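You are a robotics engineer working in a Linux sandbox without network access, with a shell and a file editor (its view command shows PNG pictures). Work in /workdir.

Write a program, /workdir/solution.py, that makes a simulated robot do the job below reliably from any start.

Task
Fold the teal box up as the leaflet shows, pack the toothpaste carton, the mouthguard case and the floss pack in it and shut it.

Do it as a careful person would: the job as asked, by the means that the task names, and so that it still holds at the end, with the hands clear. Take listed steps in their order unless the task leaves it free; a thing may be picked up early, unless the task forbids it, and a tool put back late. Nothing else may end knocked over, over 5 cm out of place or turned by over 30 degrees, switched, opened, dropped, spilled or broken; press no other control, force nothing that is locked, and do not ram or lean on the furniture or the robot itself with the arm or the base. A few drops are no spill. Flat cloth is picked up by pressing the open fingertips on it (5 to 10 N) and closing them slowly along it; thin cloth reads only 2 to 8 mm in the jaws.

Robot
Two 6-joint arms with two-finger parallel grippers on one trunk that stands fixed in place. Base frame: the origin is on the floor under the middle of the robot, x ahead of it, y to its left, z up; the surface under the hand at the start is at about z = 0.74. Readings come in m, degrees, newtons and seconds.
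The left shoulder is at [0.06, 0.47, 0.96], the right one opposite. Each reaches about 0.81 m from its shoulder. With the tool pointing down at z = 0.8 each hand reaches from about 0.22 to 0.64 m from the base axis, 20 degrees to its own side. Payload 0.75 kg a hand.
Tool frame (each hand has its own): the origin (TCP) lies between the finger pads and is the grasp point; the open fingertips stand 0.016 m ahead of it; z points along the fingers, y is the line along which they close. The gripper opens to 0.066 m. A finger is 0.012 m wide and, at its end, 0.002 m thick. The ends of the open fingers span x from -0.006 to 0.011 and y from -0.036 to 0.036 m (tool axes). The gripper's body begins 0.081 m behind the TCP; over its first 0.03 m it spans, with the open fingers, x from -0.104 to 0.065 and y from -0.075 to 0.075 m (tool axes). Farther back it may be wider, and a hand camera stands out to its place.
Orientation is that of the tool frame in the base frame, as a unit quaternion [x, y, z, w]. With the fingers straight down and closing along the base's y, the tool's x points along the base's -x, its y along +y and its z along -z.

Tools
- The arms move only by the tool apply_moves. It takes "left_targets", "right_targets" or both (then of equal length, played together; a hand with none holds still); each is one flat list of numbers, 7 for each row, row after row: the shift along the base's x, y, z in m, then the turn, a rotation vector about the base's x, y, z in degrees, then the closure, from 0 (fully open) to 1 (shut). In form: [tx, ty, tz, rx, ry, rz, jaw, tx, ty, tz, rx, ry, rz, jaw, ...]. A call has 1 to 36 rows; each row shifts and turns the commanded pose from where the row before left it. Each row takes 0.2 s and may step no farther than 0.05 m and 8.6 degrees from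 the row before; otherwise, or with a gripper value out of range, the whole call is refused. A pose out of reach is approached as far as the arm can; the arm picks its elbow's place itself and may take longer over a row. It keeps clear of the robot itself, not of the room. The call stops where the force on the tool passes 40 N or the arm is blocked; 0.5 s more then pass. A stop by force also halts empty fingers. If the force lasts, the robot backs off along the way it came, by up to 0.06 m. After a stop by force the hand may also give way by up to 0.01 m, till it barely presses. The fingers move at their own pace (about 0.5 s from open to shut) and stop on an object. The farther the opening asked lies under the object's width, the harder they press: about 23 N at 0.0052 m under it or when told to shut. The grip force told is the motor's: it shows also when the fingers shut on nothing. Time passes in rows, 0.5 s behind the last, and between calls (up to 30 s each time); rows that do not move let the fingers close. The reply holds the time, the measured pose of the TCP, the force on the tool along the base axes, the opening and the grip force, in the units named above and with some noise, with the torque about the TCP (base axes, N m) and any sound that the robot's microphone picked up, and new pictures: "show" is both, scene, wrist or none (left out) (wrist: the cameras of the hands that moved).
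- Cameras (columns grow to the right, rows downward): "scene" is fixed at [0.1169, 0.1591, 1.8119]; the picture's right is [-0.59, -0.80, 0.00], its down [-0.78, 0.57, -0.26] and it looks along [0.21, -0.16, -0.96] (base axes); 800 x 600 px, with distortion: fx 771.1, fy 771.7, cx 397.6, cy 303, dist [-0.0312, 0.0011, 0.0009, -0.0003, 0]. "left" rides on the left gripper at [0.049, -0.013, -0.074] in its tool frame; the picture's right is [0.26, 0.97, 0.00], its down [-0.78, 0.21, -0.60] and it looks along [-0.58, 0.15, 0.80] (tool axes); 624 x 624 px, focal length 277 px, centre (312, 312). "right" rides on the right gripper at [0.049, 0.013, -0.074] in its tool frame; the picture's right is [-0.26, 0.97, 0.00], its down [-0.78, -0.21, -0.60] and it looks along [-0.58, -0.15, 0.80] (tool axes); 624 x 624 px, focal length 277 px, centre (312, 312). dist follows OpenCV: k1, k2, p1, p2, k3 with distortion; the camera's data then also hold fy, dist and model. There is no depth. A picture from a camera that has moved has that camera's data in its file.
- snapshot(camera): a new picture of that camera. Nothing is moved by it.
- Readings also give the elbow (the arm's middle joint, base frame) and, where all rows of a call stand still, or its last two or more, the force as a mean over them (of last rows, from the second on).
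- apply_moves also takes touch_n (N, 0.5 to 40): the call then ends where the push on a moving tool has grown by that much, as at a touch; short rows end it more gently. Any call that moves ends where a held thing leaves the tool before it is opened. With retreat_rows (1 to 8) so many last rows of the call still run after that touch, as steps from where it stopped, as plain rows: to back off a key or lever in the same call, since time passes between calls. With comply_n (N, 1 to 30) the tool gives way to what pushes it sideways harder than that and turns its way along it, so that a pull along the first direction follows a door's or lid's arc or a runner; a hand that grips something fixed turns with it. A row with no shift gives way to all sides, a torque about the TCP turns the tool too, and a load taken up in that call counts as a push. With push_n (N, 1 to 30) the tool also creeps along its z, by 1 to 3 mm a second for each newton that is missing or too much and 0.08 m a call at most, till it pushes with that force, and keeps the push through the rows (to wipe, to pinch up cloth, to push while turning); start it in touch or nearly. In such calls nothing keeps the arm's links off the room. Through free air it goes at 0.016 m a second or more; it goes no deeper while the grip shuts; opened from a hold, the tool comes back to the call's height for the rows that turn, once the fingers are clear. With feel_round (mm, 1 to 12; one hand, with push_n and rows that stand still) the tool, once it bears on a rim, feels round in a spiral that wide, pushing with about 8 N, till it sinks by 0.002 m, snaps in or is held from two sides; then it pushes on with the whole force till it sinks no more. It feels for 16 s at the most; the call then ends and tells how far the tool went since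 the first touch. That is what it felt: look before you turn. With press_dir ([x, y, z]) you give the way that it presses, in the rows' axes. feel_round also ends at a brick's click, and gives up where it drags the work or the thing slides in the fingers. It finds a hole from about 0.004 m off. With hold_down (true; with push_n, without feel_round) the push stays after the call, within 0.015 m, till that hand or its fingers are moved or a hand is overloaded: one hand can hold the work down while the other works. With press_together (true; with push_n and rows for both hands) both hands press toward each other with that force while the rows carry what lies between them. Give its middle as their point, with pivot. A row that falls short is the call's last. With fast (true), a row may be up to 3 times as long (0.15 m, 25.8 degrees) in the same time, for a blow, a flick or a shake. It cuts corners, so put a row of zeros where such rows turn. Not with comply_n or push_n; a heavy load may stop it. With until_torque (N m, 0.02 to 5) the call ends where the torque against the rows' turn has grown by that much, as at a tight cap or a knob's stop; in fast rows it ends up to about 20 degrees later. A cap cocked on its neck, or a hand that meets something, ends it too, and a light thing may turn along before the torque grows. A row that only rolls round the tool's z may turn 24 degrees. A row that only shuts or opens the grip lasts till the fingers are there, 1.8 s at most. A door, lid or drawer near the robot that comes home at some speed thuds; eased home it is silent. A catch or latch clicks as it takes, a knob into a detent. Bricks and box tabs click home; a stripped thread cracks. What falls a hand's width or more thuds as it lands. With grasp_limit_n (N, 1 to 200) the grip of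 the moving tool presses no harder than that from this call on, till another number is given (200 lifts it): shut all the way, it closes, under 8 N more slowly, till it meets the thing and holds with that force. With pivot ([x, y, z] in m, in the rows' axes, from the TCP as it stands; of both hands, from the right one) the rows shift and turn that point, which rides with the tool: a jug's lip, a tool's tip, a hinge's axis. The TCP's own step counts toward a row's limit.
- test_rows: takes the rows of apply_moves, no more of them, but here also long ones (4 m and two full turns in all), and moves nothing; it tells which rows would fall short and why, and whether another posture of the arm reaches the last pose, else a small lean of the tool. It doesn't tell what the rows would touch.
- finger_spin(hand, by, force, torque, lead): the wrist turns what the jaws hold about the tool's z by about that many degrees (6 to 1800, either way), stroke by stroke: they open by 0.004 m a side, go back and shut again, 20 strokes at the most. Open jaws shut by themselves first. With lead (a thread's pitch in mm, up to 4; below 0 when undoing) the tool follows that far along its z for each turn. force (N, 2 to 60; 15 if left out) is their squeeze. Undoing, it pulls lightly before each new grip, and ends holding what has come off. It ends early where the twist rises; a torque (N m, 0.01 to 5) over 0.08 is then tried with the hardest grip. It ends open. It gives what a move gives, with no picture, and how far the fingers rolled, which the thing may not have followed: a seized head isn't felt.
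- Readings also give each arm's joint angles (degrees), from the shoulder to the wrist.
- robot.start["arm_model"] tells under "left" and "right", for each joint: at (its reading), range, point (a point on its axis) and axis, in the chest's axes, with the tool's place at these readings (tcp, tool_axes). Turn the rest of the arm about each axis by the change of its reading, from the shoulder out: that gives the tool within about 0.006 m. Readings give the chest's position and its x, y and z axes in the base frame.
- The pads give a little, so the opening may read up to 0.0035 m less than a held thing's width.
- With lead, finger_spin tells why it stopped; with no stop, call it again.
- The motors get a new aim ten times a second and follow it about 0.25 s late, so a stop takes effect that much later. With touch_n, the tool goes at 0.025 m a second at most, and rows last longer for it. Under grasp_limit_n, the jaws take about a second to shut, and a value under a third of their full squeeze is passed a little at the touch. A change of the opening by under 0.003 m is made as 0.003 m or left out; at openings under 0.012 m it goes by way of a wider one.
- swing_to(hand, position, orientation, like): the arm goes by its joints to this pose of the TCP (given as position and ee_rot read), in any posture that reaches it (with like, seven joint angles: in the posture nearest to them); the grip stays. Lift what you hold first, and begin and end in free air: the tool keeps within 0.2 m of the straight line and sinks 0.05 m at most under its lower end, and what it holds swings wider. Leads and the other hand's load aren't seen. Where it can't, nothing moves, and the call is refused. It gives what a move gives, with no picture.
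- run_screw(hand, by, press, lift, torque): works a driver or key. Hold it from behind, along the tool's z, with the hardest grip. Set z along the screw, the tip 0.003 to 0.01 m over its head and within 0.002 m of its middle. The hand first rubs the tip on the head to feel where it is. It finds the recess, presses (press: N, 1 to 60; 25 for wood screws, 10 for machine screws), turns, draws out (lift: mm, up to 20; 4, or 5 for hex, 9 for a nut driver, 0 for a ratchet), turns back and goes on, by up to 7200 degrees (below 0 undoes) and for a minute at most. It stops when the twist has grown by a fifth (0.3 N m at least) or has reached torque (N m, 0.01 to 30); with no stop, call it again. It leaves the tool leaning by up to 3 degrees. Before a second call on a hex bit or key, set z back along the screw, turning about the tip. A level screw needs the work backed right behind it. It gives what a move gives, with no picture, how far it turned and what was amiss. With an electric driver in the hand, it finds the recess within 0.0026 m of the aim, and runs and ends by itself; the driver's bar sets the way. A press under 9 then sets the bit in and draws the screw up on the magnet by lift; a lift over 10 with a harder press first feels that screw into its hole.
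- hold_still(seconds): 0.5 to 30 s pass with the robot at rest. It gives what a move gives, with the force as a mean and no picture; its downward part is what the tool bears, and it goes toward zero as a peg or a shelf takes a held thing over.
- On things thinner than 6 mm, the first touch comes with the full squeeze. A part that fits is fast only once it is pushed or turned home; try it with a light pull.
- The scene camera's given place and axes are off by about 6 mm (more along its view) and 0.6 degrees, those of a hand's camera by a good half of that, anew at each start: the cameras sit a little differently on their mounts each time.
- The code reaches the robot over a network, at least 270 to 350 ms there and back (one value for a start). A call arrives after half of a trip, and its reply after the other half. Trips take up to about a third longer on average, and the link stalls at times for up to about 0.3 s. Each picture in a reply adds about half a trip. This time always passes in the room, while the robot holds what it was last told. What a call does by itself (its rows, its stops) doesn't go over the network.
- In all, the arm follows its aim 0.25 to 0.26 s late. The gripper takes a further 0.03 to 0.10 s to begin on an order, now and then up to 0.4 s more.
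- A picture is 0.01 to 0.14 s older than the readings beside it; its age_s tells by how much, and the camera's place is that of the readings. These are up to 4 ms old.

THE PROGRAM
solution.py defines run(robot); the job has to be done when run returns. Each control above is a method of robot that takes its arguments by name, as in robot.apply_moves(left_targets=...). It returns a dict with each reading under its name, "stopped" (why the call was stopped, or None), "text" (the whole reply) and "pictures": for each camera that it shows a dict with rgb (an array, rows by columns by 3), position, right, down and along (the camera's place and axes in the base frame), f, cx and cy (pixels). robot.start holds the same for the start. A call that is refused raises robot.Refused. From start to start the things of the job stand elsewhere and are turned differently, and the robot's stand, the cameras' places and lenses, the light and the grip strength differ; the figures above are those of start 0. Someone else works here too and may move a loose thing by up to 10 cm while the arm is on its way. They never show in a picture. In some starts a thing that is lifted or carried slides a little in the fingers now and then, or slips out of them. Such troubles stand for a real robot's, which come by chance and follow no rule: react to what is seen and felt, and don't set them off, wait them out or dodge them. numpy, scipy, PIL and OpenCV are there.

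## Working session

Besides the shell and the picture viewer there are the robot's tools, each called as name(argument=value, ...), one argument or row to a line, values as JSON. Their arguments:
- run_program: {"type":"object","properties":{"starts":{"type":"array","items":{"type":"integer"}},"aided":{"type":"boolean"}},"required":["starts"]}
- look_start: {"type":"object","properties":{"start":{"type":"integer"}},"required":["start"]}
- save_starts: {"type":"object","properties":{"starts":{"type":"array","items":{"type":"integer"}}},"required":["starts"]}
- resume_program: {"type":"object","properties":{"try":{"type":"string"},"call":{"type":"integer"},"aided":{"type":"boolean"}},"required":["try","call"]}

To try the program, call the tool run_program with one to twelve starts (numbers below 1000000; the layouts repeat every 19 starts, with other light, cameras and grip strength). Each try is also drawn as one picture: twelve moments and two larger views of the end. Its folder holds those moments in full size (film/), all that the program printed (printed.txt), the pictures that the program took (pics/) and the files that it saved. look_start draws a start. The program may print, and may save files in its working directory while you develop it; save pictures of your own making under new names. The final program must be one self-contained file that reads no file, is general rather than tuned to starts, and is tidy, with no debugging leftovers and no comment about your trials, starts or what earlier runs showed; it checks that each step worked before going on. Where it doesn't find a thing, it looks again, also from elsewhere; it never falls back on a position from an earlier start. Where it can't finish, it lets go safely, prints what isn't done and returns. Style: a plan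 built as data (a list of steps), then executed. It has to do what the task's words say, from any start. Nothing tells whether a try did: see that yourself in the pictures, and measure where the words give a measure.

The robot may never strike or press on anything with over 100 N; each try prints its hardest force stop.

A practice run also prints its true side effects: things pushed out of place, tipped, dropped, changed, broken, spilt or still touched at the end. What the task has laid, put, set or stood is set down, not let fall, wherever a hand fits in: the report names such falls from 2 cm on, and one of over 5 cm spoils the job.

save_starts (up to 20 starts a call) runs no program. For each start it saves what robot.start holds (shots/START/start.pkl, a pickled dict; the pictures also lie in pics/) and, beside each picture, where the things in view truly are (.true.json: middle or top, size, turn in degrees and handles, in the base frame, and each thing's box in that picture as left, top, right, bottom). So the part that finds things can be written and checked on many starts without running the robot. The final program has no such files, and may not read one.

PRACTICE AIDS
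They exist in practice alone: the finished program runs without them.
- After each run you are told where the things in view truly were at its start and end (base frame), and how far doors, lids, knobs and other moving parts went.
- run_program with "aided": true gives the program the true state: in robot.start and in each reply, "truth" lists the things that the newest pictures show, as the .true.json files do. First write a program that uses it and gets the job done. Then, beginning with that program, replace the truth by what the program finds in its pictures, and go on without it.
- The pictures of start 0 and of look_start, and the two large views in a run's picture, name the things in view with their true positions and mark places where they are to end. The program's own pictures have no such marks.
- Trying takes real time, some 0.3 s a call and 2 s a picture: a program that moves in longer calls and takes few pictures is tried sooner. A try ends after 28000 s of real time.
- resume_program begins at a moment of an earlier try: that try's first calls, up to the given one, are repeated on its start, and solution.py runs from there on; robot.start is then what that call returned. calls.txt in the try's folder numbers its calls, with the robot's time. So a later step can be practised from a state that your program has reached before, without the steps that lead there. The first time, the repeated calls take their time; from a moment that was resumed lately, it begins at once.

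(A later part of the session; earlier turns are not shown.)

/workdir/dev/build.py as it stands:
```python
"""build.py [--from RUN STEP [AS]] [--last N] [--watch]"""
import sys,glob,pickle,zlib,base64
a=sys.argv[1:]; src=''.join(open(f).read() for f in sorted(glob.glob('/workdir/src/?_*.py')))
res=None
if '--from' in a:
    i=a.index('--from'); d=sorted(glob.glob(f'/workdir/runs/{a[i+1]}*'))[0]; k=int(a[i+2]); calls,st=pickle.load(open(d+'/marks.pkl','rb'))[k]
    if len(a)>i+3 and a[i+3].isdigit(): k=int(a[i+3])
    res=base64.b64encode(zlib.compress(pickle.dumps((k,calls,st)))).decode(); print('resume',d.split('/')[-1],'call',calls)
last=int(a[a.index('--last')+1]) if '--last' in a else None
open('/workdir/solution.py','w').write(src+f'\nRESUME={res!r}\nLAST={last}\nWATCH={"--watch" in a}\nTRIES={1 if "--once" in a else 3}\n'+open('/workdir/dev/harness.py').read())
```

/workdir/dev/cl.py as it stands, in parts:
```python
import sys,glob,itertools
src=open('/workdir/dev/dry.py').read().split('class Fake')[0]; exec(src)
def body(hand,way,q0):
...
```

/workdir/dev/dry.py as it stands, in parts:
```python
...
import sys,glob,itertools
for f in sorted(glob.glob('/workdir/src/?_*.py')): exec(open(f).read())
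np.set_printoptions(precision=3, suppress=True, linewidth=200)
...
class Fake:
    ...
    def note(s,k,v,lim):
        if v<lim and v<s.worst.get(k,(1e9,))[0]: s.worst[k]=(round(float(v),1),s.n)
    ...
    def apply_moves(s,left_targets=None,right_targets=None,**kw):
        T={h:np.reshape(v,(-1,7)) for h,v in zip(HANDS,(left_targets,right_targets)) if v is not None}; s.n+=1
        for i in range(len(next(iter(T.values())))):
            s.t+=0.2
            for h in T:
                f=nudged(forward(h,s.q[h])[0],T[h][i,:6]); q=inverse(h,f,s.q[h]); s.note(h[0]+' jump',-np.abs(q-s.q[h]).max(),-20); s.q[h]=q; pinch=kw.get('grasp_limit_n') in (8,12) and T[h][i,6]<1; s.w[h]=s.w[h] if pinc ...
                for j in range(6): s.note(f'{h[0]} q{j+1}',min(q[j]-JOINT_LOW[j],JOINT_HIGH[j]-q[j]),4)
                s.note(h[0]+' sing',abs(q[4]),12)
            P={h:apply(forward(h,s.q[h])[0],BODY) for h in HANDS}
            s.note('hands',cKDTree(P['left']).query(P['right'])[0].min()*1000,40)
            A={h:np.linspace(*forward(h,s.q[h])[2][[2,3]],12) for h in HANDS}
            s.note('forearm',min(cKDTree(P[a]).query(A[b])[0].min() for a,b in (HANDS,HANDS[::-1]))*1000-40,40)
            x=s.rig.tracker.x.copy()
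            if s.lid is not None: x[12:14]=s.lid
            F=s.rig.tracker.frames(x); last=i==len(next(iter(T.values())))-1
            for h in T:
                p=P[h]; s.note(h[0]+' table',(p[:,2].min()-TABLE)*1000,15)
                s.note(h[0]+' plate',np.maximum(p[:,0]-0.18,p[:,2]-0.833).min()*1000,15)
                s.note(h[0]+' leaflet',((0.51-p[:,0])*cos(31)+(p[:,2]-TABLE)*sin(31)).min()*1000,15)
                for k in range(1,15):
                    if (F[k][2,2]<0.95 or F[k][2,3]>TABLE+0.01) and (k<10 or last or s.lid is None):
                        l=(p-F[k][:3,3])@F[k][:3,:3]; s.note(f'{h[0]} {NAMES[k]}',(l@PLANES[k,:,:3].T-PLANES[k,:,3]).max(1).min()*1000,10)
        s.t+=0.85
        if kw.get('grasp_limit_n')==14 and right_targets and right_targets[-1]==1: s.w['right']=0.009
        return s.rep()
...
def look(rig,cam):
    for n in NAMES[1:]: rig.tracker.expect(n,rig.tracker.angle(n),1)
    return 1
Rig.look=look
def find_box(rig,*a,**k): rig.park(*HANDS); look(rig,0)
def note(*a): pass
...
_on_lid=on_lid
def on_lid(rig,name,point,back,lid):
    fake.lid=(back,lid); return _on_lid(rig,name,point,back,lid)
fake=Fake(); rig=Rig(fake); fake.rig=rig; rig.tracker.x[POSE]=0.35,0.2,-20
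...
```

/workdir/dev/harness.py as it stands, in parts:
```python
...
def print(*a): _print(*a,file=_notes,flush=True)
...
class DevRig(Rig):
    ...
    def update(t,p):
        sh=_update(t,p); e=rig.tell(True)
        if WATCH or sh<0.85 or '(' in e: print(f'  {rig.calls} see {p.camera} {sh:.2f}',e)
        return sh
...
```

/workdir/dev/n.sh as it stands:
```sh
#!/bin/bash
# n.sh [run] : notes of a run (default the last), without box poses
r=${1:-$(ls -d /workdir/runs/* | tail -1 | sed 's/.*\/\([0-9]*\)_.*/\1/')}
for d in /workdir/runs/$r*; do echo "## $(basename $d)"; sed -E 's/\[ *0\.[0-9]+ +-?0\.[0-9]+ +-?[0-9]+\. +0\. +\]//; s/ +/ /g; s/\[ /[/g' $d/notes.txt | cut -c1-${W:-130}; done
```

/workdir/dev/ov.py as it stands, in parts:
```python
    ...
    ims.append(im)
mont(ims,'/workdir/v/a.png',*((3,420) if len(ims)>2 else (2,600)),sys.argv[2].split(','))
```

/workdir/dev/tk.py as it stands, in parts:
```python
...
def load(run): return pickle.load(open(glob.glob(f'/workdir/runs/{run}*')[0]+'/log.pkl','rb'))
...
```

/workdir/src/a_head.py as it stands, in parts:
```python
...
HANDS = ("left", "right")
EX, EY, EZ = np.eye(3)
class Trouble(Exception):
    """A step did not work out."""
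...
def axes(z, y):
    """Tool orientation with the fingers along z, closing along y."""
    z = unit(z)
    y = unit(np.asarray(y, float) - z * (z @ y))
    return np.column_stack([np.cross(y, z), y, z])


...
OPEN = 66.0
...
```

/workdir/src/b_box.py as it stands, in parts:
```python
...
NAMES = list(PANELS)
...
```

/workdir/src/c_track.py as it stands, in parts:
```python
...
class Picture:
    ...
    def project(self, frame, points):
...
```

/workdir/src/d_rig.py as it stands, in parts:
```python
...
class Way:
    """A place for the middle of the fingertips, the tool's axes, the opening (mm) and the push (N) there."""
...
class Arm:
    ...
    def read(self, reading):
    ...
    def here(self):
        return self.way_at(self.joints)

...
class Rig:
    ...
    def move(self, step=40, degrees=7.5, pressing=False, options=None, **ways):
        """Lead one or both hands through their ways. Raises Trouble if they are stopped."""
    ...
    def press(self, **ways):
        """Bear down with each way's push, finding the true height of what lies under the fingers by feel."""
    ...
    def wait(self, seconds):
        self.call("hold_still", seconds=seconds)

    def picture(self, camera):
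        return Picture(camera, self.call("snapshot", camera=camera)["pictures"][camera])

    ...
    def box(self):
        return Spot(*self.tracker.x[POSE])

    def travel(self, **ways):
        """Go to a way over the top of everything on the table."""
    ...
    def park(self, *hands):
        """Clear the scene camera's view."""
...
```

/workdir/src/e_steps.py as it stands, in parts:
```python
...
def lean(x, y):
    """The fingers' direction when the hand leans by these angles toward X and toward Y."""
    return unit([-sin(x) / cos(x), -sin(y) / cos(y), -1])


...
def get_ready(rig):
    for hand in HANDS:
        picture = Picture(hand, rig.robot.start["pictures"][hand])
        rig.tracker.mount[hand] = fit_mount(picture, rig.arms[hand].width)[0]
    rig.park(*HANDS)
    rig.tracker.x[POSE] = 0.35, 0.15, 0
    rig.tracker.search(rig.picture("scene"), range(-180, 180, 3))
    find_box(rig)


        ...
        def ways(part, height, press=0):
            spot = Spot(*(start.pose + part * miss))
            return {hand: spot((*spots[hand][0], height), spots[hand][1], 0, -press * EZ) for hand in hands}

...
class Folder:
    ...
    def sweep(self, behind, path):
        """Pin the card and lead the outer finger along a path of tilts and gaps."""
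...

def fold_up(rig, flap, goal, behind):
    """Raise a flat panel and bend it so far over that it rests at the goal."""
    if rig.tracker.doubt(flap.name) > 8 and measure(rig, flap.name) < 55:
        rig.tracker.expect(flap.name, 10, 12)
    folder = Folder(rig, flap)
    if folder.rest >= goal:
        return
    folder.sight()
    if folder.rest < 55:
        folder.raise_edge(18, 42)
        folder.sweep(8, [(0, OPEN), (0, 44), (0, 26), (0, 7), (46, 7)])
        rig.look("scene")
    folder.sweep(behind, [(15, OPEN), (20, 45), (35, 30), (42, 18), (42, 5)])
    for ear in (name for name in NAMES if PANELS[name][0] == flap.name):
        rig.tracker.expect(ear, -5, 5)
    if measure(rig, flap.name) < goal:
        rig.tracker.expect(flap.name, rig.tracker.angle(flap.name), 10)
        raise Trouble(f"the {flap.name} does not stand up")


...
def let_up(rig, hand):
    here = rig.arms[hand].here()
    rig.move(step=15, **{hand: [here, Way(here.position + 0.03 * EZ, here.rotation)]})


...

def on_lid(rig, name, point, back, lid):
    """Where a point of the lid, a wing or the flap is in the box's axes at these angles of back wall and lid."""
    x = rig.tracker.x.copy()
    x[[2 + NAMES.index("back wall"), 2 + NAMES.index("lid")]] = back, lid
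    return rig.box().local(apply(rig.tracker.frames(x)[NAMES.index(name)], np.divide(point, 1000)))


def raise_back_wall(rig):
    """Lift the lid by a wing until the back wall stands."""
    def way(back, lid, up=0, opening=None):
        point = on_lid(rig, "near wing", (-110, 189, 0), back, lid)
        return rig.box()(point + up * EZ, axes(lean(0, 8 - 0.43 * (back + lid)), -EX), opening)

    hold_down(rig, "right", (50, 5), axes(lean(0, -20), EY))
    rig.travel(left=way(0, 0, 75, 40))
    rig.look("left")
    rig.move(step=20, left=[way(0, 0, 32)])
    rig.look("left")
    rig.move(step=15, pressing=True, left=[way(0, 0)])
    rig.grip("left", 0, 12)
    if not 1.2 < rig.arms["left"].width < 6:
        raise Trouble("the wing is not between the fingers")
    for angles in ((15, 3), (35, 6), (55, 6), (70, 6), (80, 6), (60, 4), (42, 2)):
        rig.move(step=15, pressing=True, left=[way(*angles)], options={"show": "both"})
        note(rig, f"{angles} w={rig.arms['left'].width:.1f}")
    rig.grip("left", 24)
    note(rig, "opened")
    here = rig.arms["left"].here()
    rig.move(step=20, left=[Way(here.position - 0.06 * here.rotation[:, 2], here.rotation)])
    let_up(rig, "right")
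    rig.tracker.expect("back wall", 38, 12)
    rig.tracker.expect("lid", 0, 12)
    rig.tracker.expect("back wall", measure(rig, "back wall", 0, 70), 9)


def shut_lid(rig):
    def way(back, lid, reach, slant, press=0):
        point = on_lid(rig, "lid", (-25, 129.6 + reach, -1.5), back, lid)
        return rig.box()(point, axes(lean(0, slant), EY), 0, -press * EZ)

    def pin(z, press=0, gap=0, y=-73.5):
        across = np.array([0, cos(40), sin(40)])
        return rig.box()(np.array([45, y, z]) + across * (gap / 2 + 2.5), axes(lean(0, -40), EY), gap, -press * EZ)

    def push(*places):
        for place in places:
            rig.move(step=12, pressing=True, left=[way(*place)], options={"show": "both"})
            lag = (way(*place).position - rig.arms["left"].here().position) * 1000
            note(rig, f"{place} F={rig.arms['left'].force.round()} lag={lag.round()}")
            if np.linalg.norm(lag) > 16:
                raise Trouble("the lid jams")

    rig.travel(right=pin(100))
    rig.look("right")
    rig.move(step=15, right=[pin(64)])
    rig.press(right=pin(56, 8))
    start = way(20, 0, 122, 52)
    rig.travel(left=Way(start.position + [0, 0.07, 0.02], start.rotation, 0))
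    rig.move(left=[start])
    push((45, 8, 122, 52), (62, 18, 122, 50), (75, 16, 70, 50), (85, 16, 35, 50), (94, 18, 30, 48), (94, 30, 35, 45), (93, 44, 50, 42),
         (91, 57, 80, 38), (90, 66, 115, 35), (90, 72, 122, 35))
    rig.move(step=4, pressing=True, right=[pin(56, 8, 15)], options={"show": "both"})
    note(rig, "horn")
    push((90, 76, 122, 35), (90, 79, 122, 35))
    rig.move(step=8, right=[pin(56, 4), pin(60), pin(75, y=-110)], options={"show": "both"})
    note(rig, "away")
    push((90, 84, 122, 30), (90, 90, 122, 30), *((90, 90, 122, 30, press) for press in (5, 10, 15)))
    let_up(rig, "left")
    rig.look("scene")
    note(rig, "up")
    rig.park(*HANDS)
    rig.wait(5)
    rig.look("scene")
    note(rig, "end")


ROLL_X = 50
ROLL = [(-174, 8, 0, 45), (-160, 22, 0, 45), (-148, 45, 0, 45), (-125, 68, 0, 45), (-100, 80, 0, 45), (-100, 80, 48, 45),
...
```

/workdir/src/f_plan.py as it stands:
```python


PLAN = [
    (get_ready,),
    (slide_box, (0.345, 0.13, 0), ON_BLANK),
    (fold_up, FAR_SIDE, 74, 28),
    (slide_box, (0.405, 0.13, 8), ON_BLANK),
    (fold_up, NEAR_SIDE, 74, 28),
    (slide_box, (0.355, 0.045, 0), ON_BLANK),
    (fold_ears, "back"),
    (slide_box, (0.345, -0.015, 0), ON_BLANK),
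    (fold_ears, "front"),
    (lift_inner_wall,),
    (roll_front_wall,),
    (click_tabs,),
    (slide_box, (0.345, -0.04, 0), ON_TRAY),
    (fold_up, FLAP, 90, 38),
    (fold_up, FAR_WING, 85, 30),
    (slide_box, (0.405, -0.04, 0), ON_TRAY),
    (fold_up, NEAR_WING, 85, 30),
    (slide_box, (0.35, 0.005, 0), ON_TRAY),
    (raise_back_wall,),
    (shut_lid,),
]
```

```bash
cd /workdir && python3 - <<'E'
s=open('src/e_steps.py').read()
s=s.replace('''def fold_up(rig, flap, goal, behind):''','''def fold_up(rig, flap, goal, behind=None):''')
s=s.replace('''(0, 26), (0, 7), (46, 7)])
        rig.look("scene")
    folder.sweep(behind, [(15, OPEN), (20, 45), (35, 30), (42, 18), (42, 5)])
''','''(0, 26), (0, 7), (46 if behind else 18, 7)])
    if behind:
        rig.look("scene")
        folder.sweep(behind, [(15, OPEN), (20, 45), (35, 30), (42, 18), (42, 5)])
''')
s=s.replace('''def on_lid(rig, name, point, back, lid):
    """Where a point of the lid, a wing or the flap is in the box's axes at these angles of back wall and lid."""
    x = rig.tracker.x.copy()
    x[[2 + NAMES.index("back wall"), 2 + NAMES.index("lid")]] = back, lid
''','''def on_lid(rig, name, point, back, lid, flap=55):
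    """Where a point of the lid, a wing or the flap is in the box's axes at these angles of their creases."""
    x = rig.tracker.x.copy()
    x[[2 + NAMES.index(crease) for crease in ("back wall", "lid", "flap")]] = back, lid, flap
''')
a=s.index('def shut_lid'); b=s.index('ROLL_X = 50')
new='''def shut_lid(rig):
    def way(back, lid, reach, slant, press=0):
        point = on_lid(rig, "lid", (-30, 129.6 + reach, -3), back, lid)
        return rig.box()(point, axes(lean(0, slant), EY), 0, -press * EZ)

    def pin(z, press=0, y=-71.7):
        return rig.box()((30, y, z + 1.8), axes(lean(0, -45), EY), 0, -press * EZ)

    def tuck(back, lid, flap):
        return rig.box()(on_lid(rig, "flap", (30, 273.1 + 28, -3.5), back, lid, flap), axes(lean(0, -45), EY), 0)

    def push(**ways):
        rig.move(step=12, pressing=True, options={"show": "both"}, **{hand: [way] for hand, way in ways.items()})
        lags = [(way.position - rig.arms[hand].here().position) * 1000 for hand, way in ways.items()]
        note(rig, f"lag={np.round(lags).tolist()}")
        if np.linalg.norm(lags, axis=1).max() > 16:
            raise Trouble("the lid jams")

    rig.travel(right=pin(100))
    rig.look("right")
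    rig.move(step=15, right=[pin(64)])
    rig.press(right=pin(56, 8))
    start = way(20, 0, 122, 52)
    rig.travel(left=Way(start.position + [0, 0.07, 0.02], start.rotation, 0))
    rig.move(left=[start])
    for place in ((45, 8, 122, 52), (62, 18, 122, 50), (75, 16, 70, 50), (85, 16, 35, 50), (93, 20, 30, 48), (93, 32, 35, 45), (93, 48, 55, 45)):
        push(left=way(*place))
    rig.move(pressing=True, right=[pin(55, 22)])
    rig.wait(1)
    note(rig, "wall")
    rig.move(step=15, right=[pin(56), pin(66), pin(90, y=-125), pin(150, y=-125)])
    push(left=way(90, 55, 90, 42))
    rig.move(step=20, right=[tuck(90, 55, 5)], options={"show": "both"})
    for lid, flap in ((55, 40), (56, 65), (58, 85), (62, 98), (67, 105), (72, 106), (77, 106)):
        push(left=way(88, lid, 95, 42), right=tuck(88, lid, flap))
    rig.move(step=10, right=[pin(72, y=-90), pin(110, y=-150)], options={"show": "both"})
    note(rig, "away")
    for place in ((89, 84, 115, 30), (90, 90, 122, 25), (90, 90, 122, 25, 5), (90, 90, 122, 25, 10)):
        push(left=way(*place))
    let_up(rig, "left")
    for _ in range(4):
        rig.picture("right")
        note(rig, "up")
        rig.wait(10)
    rig.park(*HANDS)
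    rig.look("scene")
    note(rig, "end")


'''
open('src/e_steps.py','w').write(s[:a]+new+s[b:])
s=open('src/f_plan.py').read().replace("FLAP, 90, 38","FLAP, 40"); open('src/f_plan.py','w').write(s)
s=open('dev/dry.py').read()
s=s.replace("def on_lid(rig,name,point,back,lid):\n    fake.lid=(back,lid); return _on_lid(rig,name,point,back,lid)","def on_lid(rig,name,point,back,lid,flap=55):\n    fake.lid=(back,lid,flap); return _on_lid(rig,name,point,back,lid,flap)").replace("x[12:14]=s.lid","x[[12,13,16]]=s.lid")
open('dev/dry.py','w').write(s)
E
python3 dev/dry.py 18; python3 dev/build.py --from 044 13
```

```text
18 raise_back_wall  t=820 {'l flap': (4.9, 12), 'hands': (27.0, 12), 'forearm': (34.4, 12)}
resume 044_start0 call 392Traceback (most recent call last):
  File "/workdir/dev/dry.py", line 73, in <module>
    if __name__=='__main__': go(PLAN,int(sys.argv[1]) if len(sys.argv)>1 else 0)
                             ~~^^^^^^^^^^^^^^^^^^^^^^^^^^^^^^^^^^^^^^^^^^^^^^^^^
  File "/workdir/dev/dry.py", line 71, in go
    else: f(rig,*a)
          ~^^^^^^^^
  File "<string>", line 437, in shut_lid
  File "<string>", line 207, in picture
  File "<string>", line 134, in call
AttributeError: 'Fake' object has no attribute 'snapshot'
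```

```bash
cd /workdir && sed -i 's/8 - 0.43 \* (back + lid)/8 - 0.46 * (back + lid)/; s/(70, 6), (80, 6), (60, 4)/(68, 6), (78, 5), (60, 4)/' src/e_steps.py && sed -i 's/^Rig.look=look/Rig.look=look; Rig.picture=lambda *a: None/' dev/dry.py && python3 dev/dry.py 18; python3 dev/build.py --from 044 13
```

```text
18 raise_back_wall  t=820 {'hands': (27.5, 12), 'forearm': (36.1, 12), 'l flap': (6.5, 12)}
19 shut_lid  t=916 {}
resume 044_start0 call 392
```

resume_program(
  try="044_start0",
  call=392,
  aided=true,
)

```text
start 0: the program ran to its end; ended at 1404 s after 338 calls; force stops 0; side effects: wj kit is still touched; wj kit flap is still touched; picture: runs/049_start0/film.png
truly, at the start (base frame, m): teal box middle [0.332, 0.114, 0.741], turned -10.0 degrees; toothpaste carton middle [0.253, -0.136, 0.753], turned -16.0 degrees; teal box inside top [0.332, 0.116, 0.743], turned -10.0 degrees; mouthguard case middle [0.487, -0.256, 0.752], turned 124.0 degrees; floss pack middle [0.434, -0.159, 0.75], turned -126.0 degrees; teal box back wall middle [0.35, 0.216, 0.741], turned to -0.0 degrees (shut 90.0, open 0.0); teal box front wall middle [0.313, 0.013, 0.741], turned to -0.0 degrees (shut 90.0, open 0.0); teal box left side middle [0.22, 0.134, 0.741], turned to -0.0 degrees (shut 90.0, open 0.0); teal box right side middle [0.443, 0.094, 0.741], turned to -0.0 degrees (shut 90.0, open 0.0); teal box wall top middle [0.308, -0.017, 0.741], turned to -0.0 degrees (shut 90.0, open 0.0); teal box left back ear middle [0.239, 0.235, 0.741], turned to 0.0 degrees (shut 90.0, open 0.0); teal box right back ear middle [0.461, 0.195, 0.741], turned to 0.0 degrees (shut 90.0, open 0.0); teal box left front ear middle [0.202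, 0.034, 0.741], turned to -0.0 degrees (shut 90.0, open 0.0); teal box right front ear middle [0.425, -0.007, 0.741], turned to -0.0 degrees (shut 90.0, open 0.0); teal box inner wall middle [0.303, -0.046, 0.741], turned to -0.0 degrees (shut 90.0, open 0.0); teal box lid middle [0.367, 0.313, 0.741], turned to 0.0 degrees (shut 90.0, open 0.0)
truly, at the end (base frame, m): teal box middle [0.382, -0.143, 0.741], turned 17.0 degrees; toothpaste carton middle [0.224, -0.175, 0.753], turned -57.0 degrees; teal box inside top [0.382, -0.142, 0.743], turned 17.0 degrees; mouthguard case middle [0.501, -0.276, 0.752], turned 124.0 degrees; floss pack middle [0.451, -0.238, 0.75], turned -56.0 degrees; teal box lid middle [0.346, -0.026, 0.854], turned to 27.6 degrees (shut 90.0, open 0.0); teal box right back ear middle [0.415, -0.055, 0.768], turned to 86.8 degrees (shut 90.0, open 0.0); teal box back wall middle [0.355, -0.055, 0.762], turned to 51.7 degrees (shut 90.0, open 0.0); teal box left back ear middle [0.305, -0.089, 0.768], turned to 86.8 degrees (shut 90.0, open 0.0); teal box right side middle [0.465, -0.118, 0.768], turned to 89.3 degrees (shut 90.0, open 0.0); teal box lid flap middle [0.346, -0.028, 0.94], turned to 52.9 degrees (shut 90.0, open 0.0); teal box left lid wing middle [0.273, -0.069, 0.86], turned to 89.7 degrees (shut 90.0, open 0.0); teal box right lid wing middle [0.429, -0.021, 0.86], turned to 92.1 degrees (shut 90.0, open 0.0); teal box left side middle [0.3, -0.169, 0.768], turned to 89.3 degrees (shut 90.0, open 0.0); teal box inner wall middle [0.403, -0.21, 0.768], turned to 90.0 degrees (shut 90.0, open 0.0); teal box front wall middle [0.405, -0.217, 0.768], turned to 89.5 degrees (shut 90.0, open 0.0)
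truly, parts that move: teal box back wall turns from 90 (shut) to 0 (open) degrees: -0 at the start, -1.6 to 90.5 on the way, 51.7 at the end; teal box front wall turns from 90 (shut) to 0 (open) degrees: -0 at the start, -0 to 90.5 on the way, 89.5 at the end; teal box left side turns from 90 (shut) to 0 (open) degrees: -0 at the start, -0 to 89.3 on the way, 89.3 at the end; teal box right side turns from 90 (shut) to 0 (open) degrees: -0 at the start, -0 to 89.3 on the way, 89.3 at the end; teal box wall top turns from 90 (shut) to 0 (open) degrees: -0 at the start, -0 to 90.3 on the way, 89.2 at the end; teal box left back ear turns from 90 (shut) to 0 (open) degrees: 0 at the start, 0 to 90.1 on the way, 86.8 at the end; teal box right back ear turns from 90 (shut) to 0 (open) degrees: 0 at the start, 0 to 90.1 on the way, 86.8 at the end; teal box left front ear turns from 90 (shut) to 0 (open) degrees: -0 at the start, -0 to 90.5 on the way, 89.6 at the end
```

```bash
cd /workdir; W=150 dev/n.sh 049 | sed -n '1,22p;/== 18/,$p' | cut -c1-150 | head -90
```

```text
## 049_start0
== 13 fold_up call 392 t=754.5
 408 w 54.4 2:54/10 8:54/11 11:54/10 14:53/10 17:53/10 24:42/7 33:42/11 42:42/10 ns=89 fs=89 nbe=79 fbe=79 inner=92 flap=46
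 411 see scene 0.92 d[3. 5.2 -1.1] flap=18(22)
 412 rest 22 flap=18
 424 w 55.5 2:55/6 8:54/7 11:53/6 14:52/6 17:52/6 24:48/6 33:40/5 42:37/7 flap=65
 428 rest 33 flap=32
 434 sweep 0,66.0:66/0 
 436 sweep 0,44:45/0 
 438 sweep 0,26:28/3 flap=52
 440 sweep 0,7:9/3 flap=78
 441 sweep 18,7:8/1 flap=96
 446 see scene 0.97 d[3.5 5.7 -0.5] flap=52(75)
 446 measured flap 57.0 flap=52
== 14 fold_up call 446 t=None
 448 see left 0.98 d[3.4 5.7 -0.5] ffe=90 top=88(90) flap=52(57)
 450 see left 0.75 d[3.4 5.5 -0.5] ffe=90 top=88(90) flap=52(57)
 460 w 57.4 2:57/10 8:57/10 11:56/11 14:56/11 17:54/12 24:35/0 ffe=90 top=88 fw=10
 463 see scene 0.96 d[2.5 4.8 -1. ] flap=52(57)
 464 rest 7 
 476 w 57.0 2:57/6 8:56/6 11:56/6 14:55/6 17:55/7 24:52/5 33:42/7 42:41/6 fw=52
 479 see scene 0.81 d[2.8 5.1 -1. ] fw=24
== 18 raise_back_wall call 629 t=None
 641 (15, 3) w=2.4 back=16
 642 (35, 6) w=2.4 [0.354 0.002 1. 2. ] top=80 inner=99 back=23 lid=19 nw=88
 643 (55, 6) w=2.3 nbe=86 fbe=86 top=78 inner=101 back=53 lid=7 nw=91
 644 (68, 6) w=2.4 back=68 lid=4
 645 (78, 5) w=2.3 nbe=88 fbe=88 back=77
 646 (60, 4) w=2.4 nbe=87 fbe=87 back=57 lid=10
 647 (42, 2) w=2.3 nbe=85 fbe=85 back=40 lid=6
 648 opened nbe=82 fbe=82 back=27
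 652 see scene 0.69 d[2.7 0. -0.2] top=78(90) inner=101(90)
 652 see scene 0.86 d[3. 4.9 -0.5] top=78(90) inner=101(90)
 652 measured back wall 32.0 
== 19 shut_lid call 652 t=None
 654 see right 0.95 d[2.9 4.9 -0.4] top=78(90) inner=101(90)
 659 lag=[[0.0, 0.0, -2.0]] nfe=90 fbe=85 lid=12
 660 lag=[[-2.0, -0.0, -3.0]] fbe=87 lid=14
 661 lag=[[0.0, -2.0, 0.0]] nbe=88 back=73
 662 lag=[[1.0, -1.0, -2.0]] fbe=89 back=83
 663 lag=[[-0.0, -1.0, -2.0]] nbe=90 back=90 lid=19
 664 lag=[[-2.0, -2.0, 0.0]] [0.354 0.001 1. 1. ] lid=30
 665 lag=[[-2.0, -0.0, -1.0]] [0.354 0.001 1. 1. ] top=80 inner=100 lid=48
 667 wall top=90 inner=90
 669 lag=[[1.0, 1.0, -1.0]] nbe=87 fbe=87 back=50 lid=25
 671 lag=[[1.0, 2.0, -2.0], [-1.0, -0.0, 2.0]] 
 672 lag=[[-0.0, 2.0, -5.0], [-2.0, -1.0, -1.0]] 
 673 lag=[[2.0, 0.0, -2.0], [-1.0, -1.0, -1.0]] 
 674 lag=[[0.0, 0.0, -2.0], [-1.0, -1.0, -0.0]] 
 675 lag=[[1.0, -0.0, -3.0], [-1.0, -1.0, -1.0]] 
 676 lag=[[1.0, 0.0, -2.0], [-0.0, -2.0, -2.0]] 
 677 lag=[[1.0, 1.0, -4.0], [-1.0, -1.0, -1.0]] lid=27 flap=54
 678 away 
 679 lag=[[-3.0, 1.0, -8.0]] back=48 lid=44 flap=56
 680 lag=[[0.0, -0.0, -4.0]] back=63 lid=38 flap=53
 681 lag=[[1.0, -2.0, 6.0]] 
 682 lag=[[4.0, -6.0, 17.0]] back=65 lid=36
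 682 TROUBLE the lid jams ['shut_lid', 'push'] 
 687 see right 0.10 d[-21.1 152.9 -15.4] nbe=87(79) fbe=87(79) back=50(32) lid=27(0)
 696 lag=[[1.0, -2.0, -2.0]] back=46 lid=25
 697 lag=[[0.0, -1.0, -1.0]] 
 698 lag=[[-0.0, -3.0, 1.0]] 
 699 lag=[[1.0, -1.0, 0.0]] 
 700 lag=[[1.0, -1.0, 1.0]] 
 701 lag=[[0.0, 0.0, 2.0]] 
 702 lag=[[1.0, -1.0, 2.0]] 
 704 wall 
 706 lag=[[1.0, -1.0, 1.0]] [0.386 -0.194 16. 5. ] back=44
 708 lag=[[1.0, 1.0, 2.0], [1.0, -1.0, -4.0]] [0.383 -0.132 17. 5. ]
 709 lag=[[0.0, 0.0, 1.0], [-1.0, -1.0, -4.0]] [0.384 -0.132 17. 5. ] back=45
 710 lag=[[-1.0, -1.0, 1.0], [-1.0, -1.0, -5.0]] [0.385 -0.129 17. 4. ] back=48
 711 lag=[[-0.0, -0.0, 1.0], [-0.0, -0.0, -3.0]] [0.384 -0.128 17. 5. ] back=52
 712 lag=[[-1.0, 1.0, 1.0], [-2.0, -1.0, -5.0]] [0.386 -0.128 17. 5. ] back=54
 713 lag=[[0.0, -1.0, 2.0], [-1.0, -2.0, -6.0]] [0.385 -0.129 17. 5. ]
 714 lag=[[-1.0, -0.0, 1.0], [-0.0, -3.0, -5.0]] [0.385 -0.129 17. 5. ] back=56
 715 away [0.386 -0.217 17. 5. ] back=45
 716 lag=[[-0.0, -1.0, 1.0]] [0.385 -0.218 17. 5. ]
 717 lag=[[-0.0, -2.0, 0.0]] [0.385 -0.218 17. 5. ]
 718 lag=[[2.0, -5.0, 11.0]] [0.385 -0.218 17. 5. ]
 719 lag=[[3.0, -8.0, 20.0]] [0.384 -0.218 17. 5. ]
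 719 TROUBLE the lid jams ['shut_lid', 'push'] [0.384 -0.218 17. 5. ]
 724 see right 0.00 d[-23.1 150.9 -16.4] nbe=88(79) fbe=88(79) back=62(32)
 730 TROUBLE the card is not under the fingers ['shut_lid', 'press'] back=52 lid=28
```

```bash
cd /workdir && cat > dev/it0.py <<'E'
import pickle,json,glob,cv2,numpy as np,sys
sys.path.insert(0,'/workdir/dev')
rows=[]
for name in ('toothpaste carton','mouthguard case','floss pack'):
    for cam in ('scene','right'):
        ims=[]
        for s in range(19):
            f=glob.glob(f'/workdir/shots/{s}/pics/*_{cam}.true.json')[0]
            T={t['name']:t for t in json.load(open(f))['things']}
            if name not in T: continue
            key=[k for k in T[name] if 'box' in k][0]; l,t,r,b=T[name][key]
            im=pickle.load(open(f'/workdir/shots/{s}/start.pkl','rb'))['pictures'][cam]['rgb'][...,::-1]
            c=np.array([(l+r)/2,(t+b)/2]); h=max(r-l,b-t)*0.62
            if min(l,t)<3 or r>im.shape[1]-3 or b>im.shape[0]-3: continue
            M=np.array([[h/80,0,c[0]-h],[0,h/80,c[1]-h]])
            o=cv2.warpAffine(im,M,(160,160),flags=cv2.INTER_CUBIC|cv2.WARP_INVERSE_MAP); cv2.putText(o,f"{s} {T[name]['yaw']:.0f}",(2,12),0,0.45,(255,0,0),1); ims.append(o)
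        ims=ims[:8]; rows.append(np.hstack(ims+[np.zeros((160,160,3),np.uint8)]*(8-len(ims))))
cv2.imwrite('/workdir/v/a.png',np.vstack(rows))
E
python3 dev/it0.py; python3 -c "
import json,glob
print([t for t in json.load(open(glob.glob('/workdir/shots/0/pics/*_scene.true.json')[0]))['things'] if 'teal' not in t['name']])"
```

```text
[{'name': 'toothpaste carton', 'centre': [0.253, -0.136, 0.753], 'size': [0.118, 0.034, 0.027], 'yaw': -16.0, 'tilt': 0, 'foot_top_z': [0.74, 0.767], 'box': [473, 268, 528, 355]}, {'name': 'mouthguard case', 'centre': [0.487, -0.256, 0.752], 'size': [0.07, 0.056, 0.025], 'yaw': 124.0, 'tilt': 0, 'foot_top_z': [0.74, 0.765], 'box': [445, 122, 487, 170]}, {'name': 'floss pack', 'centre': [0.434, -0.159, 0.75], 'size': [0.05, 0.046, 0.02], 'yaw': -126.0, 'tilt': 0, 'foot_top_z': [0.74, 0.76], 'box': [419, 190, 454, 224]}]Traceback (most recent call last):
  File "/workdir/dev/it0.py", line 11, in <module>
    key=[k for k in T[name] if 'box' in k][0]; l,t,r,b=T[name][key]
        ~~~~~~~~~~~~~~~~~~~~~~~~~~~~~~~~~~^^^
IndexError: list index out of range
```

View /workdir/v/a.png

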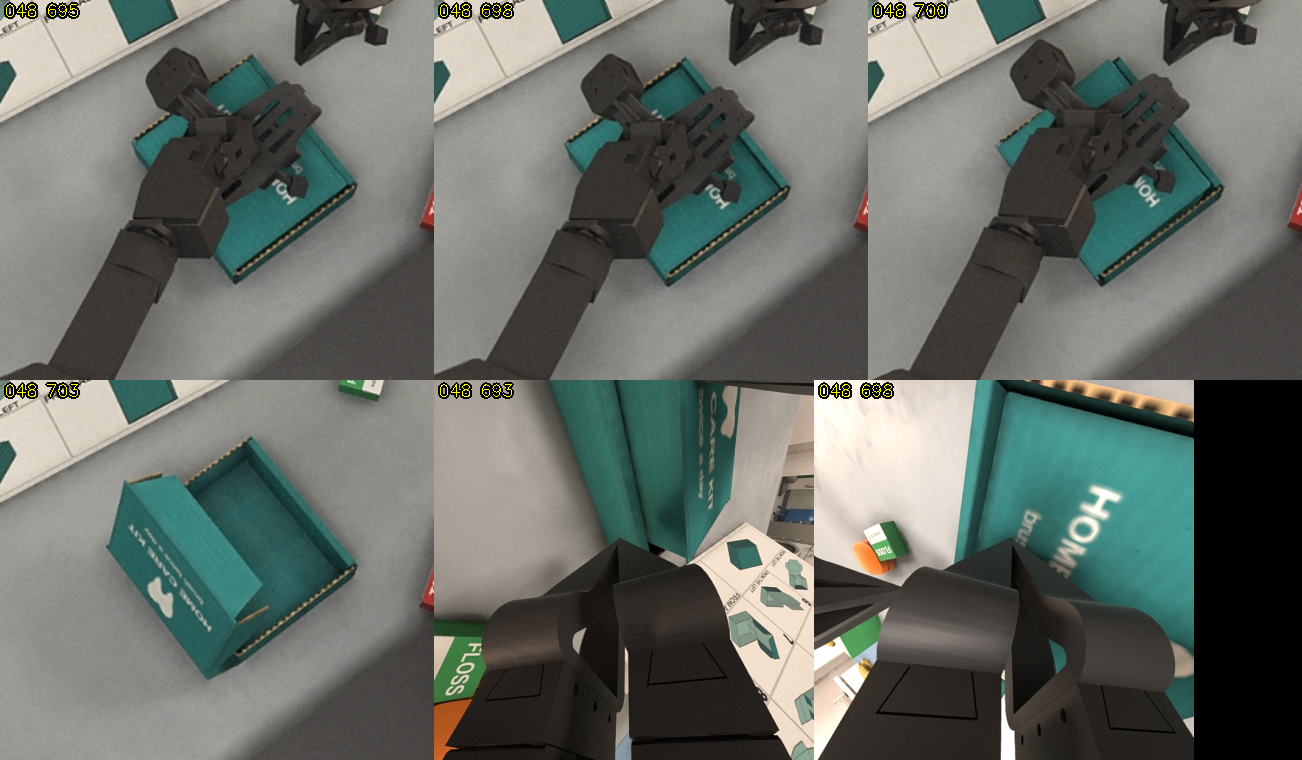

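```bash
cd /workdir && sed -i "s/if name not in T: continue/if name not in T or 'box' not in T[name]: continue/" dev/it0.py && rm v/a.png && python3 dev/it0.py
```

```text
(no output)
```

View /workdir/v/a.png

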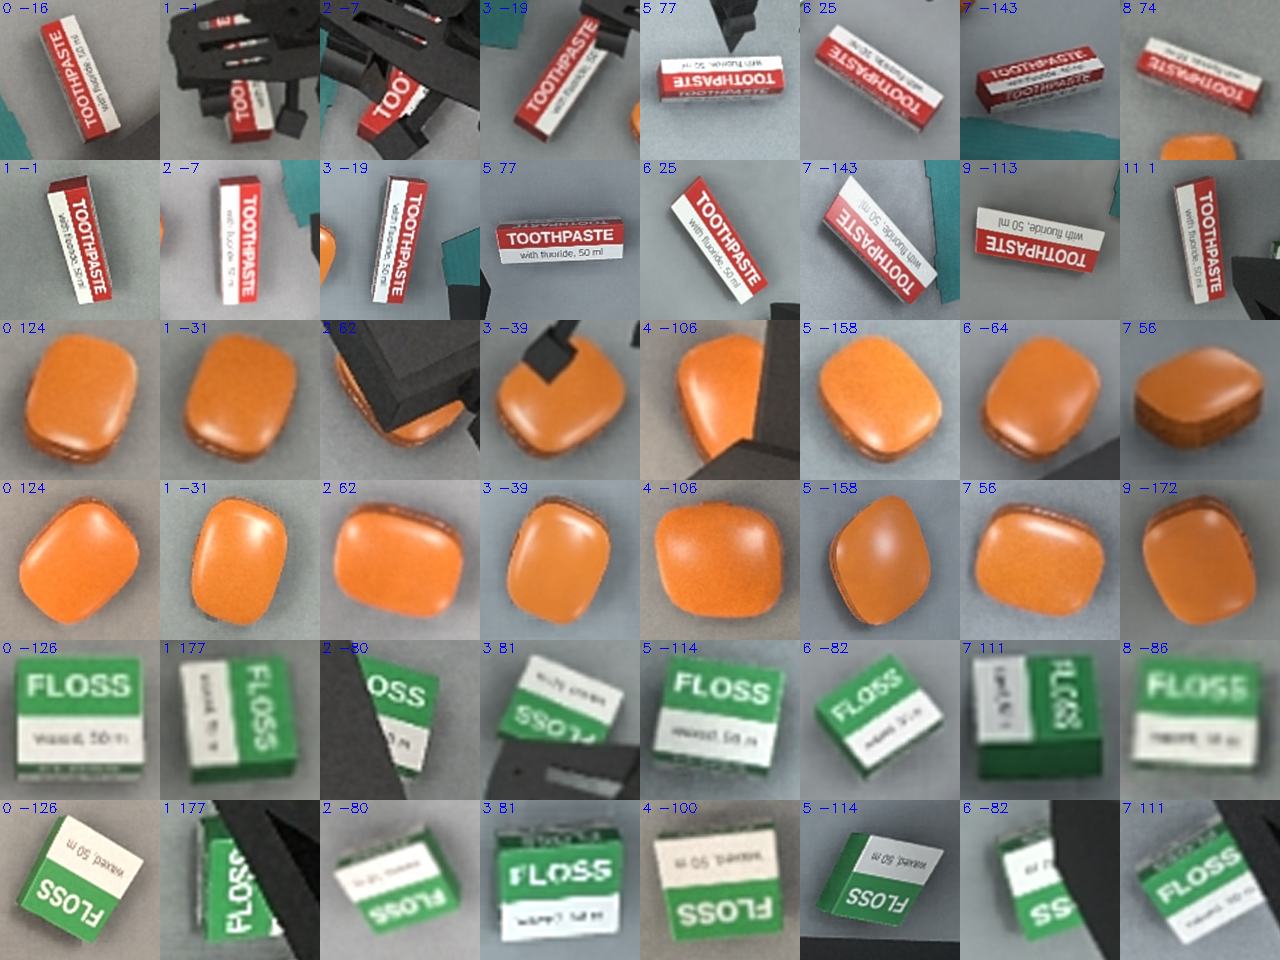

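```bash
cd /workdir && cat > dev/it1.py <<'E'
import sys,glob,pickle,json
for f in sorted(glob.glob('/workdir/src/?_*.py')): exec(open(f).read())
ims=[]
for s in range(19):
    T={t['name']:t for t in json.load(open(glob.glob(f'/workdir/shots/{s}/pics/*_scene.true.json')[0]))['things']}
    T.update({t['name']:t for t in json.load(open(glob.glob(f'/workdir/shots/{s}/pics/*_right.true.json')[0]))['things']})
    print(s,*[f"{n[:5]}({t['centre'][0]:.2f},{t['centre'][1]:.2f},{t['yaw']:.0f})" for n,t in sorted(T.items()) if 'teal' not in n and 'centre' in t and 'yaw' in t])
    if s in (1,4,6,8,9,15,17,7):
        p=Picture('scene',pickle.load(open(f'/workdir/shots/{s}/start.pkl','rb'))['pictures']['scene'])
        g=np.stack(np.meshgrid(np.arange(0.85,0.1,-0.0025),np.arange(0.3,-0.7,-0.0025),indexing='ij'),-1)
        px=p.project(p.frame,np.concatenate([g,np.full_like(g[...,:1],0.745)],-1)).astype(np.float32)
        o=cv2.remap(p.rgb[...,::-1].copy(),px[...,0],px[...,1],cv2.INTER_LINEAR)
        for x in (0.2,0.5): cv2.line(o,(0,int((0.85-x)/0.0025)),(400,int((0.85-x)/0.0025)),(255,0,0),1)
        for y in (0,-0.4): cv2.line(o,(int((0.3-y)/0.0025),0),(int((0.3-y)/0.0025),300),(255,0,0),1)
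        cv2.putText(o,str(s),(4,20),0,0.7,(0,255,255),2); ims.append(o[:300,:400])
ims.append(ims[0]*0)
cv2.imwrite('/workdir/v/a.png',np.vstack([np.hstack(ims[i:i+3]) for i in (0,3,6)]))
E
python3 dev/it1.py
```

```text
0 floss(0.43,-0.16,-126) mouth(0.49,-0.26,124) tooth(0.25,-0.14,-16)
1 floss(0.53,-0.02,177) mouth(0.34,-0.14,-31) tooth(0.46,-0.17,-1)
2 floss(0.53,-0.23,-80) mouth(0.41,-0.20,62) tooth(0.44,-0.10,-7)
3 floss(0.51,-0.03,81) mouth(0.34,-0.10,-39) tooth(0.36,-0.01,-19)
4 floss(0.44,-0.21,-100) mouth(0.35,-0.22,-106) tooth(0.55,-0.02,20)
5 floss(0.45,-0.06,-114) mouth(0.36,-0.17,-158) tooth(0.45,-0.31,77)
6 floss(0.50,0.05,-82) mouth(0.23,-0.11,-64) tooth(0.38,0.00,25)
7 floss(0.50,-0.06,111) mouth(0.42,-0.15,56) tooth(0.29,-0.04,-143)
8 floss(0.46,-0.17,-86) mouth(0.54,-0.12,-80) new s(0.35,-0.65,-90) tooth(0.63,-0.10,74)
9 floss(0.47,0.07,-24) mouth(0.45,-0.09,-172) tooth(0.32,-0.03,-113)
10 floss(0.46,-0.06,105) mouth(0.39,-0.18,-118) tooth(0.27,-0.09,-38)
11 floss(0.48,-0.01,-10) leafl(0.73,0.07,-83) mouth(0.39,-0.28,-67) tooth(0.43,-0.11,1)
12 floss(0.46,-0.12,171) mouth(0.31,-0.27,175) tooth(0.32,-0.11,-42)
13 floss(0.50,-0.12,-171) mouth(0.40,-0.22,-10) tooth(0.36,-0.02,-157)
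14 floss(0.49,-0.07,40) mouth(0.49,-0.26,-143) tooth(0.31,-0.08,-24)
15 floss(0.49,-0.19,154) mouth(0.53,-0.03,-107) tooth(0.27,-0.09,-45)
16 floss(0.35,-0.10,156) mouth(0.38,-0.25,115) tooth(0.51,-0.20,-40)
17 floss(0.42,-0.18,-33) mouth(0.39,-0.27,-102) tooth(0.23,-0.23,95)
18 floss(0.52,-0.10,-11) mouth(0.44,-0.23,106) tooth(0.37,-0.14,19)
```

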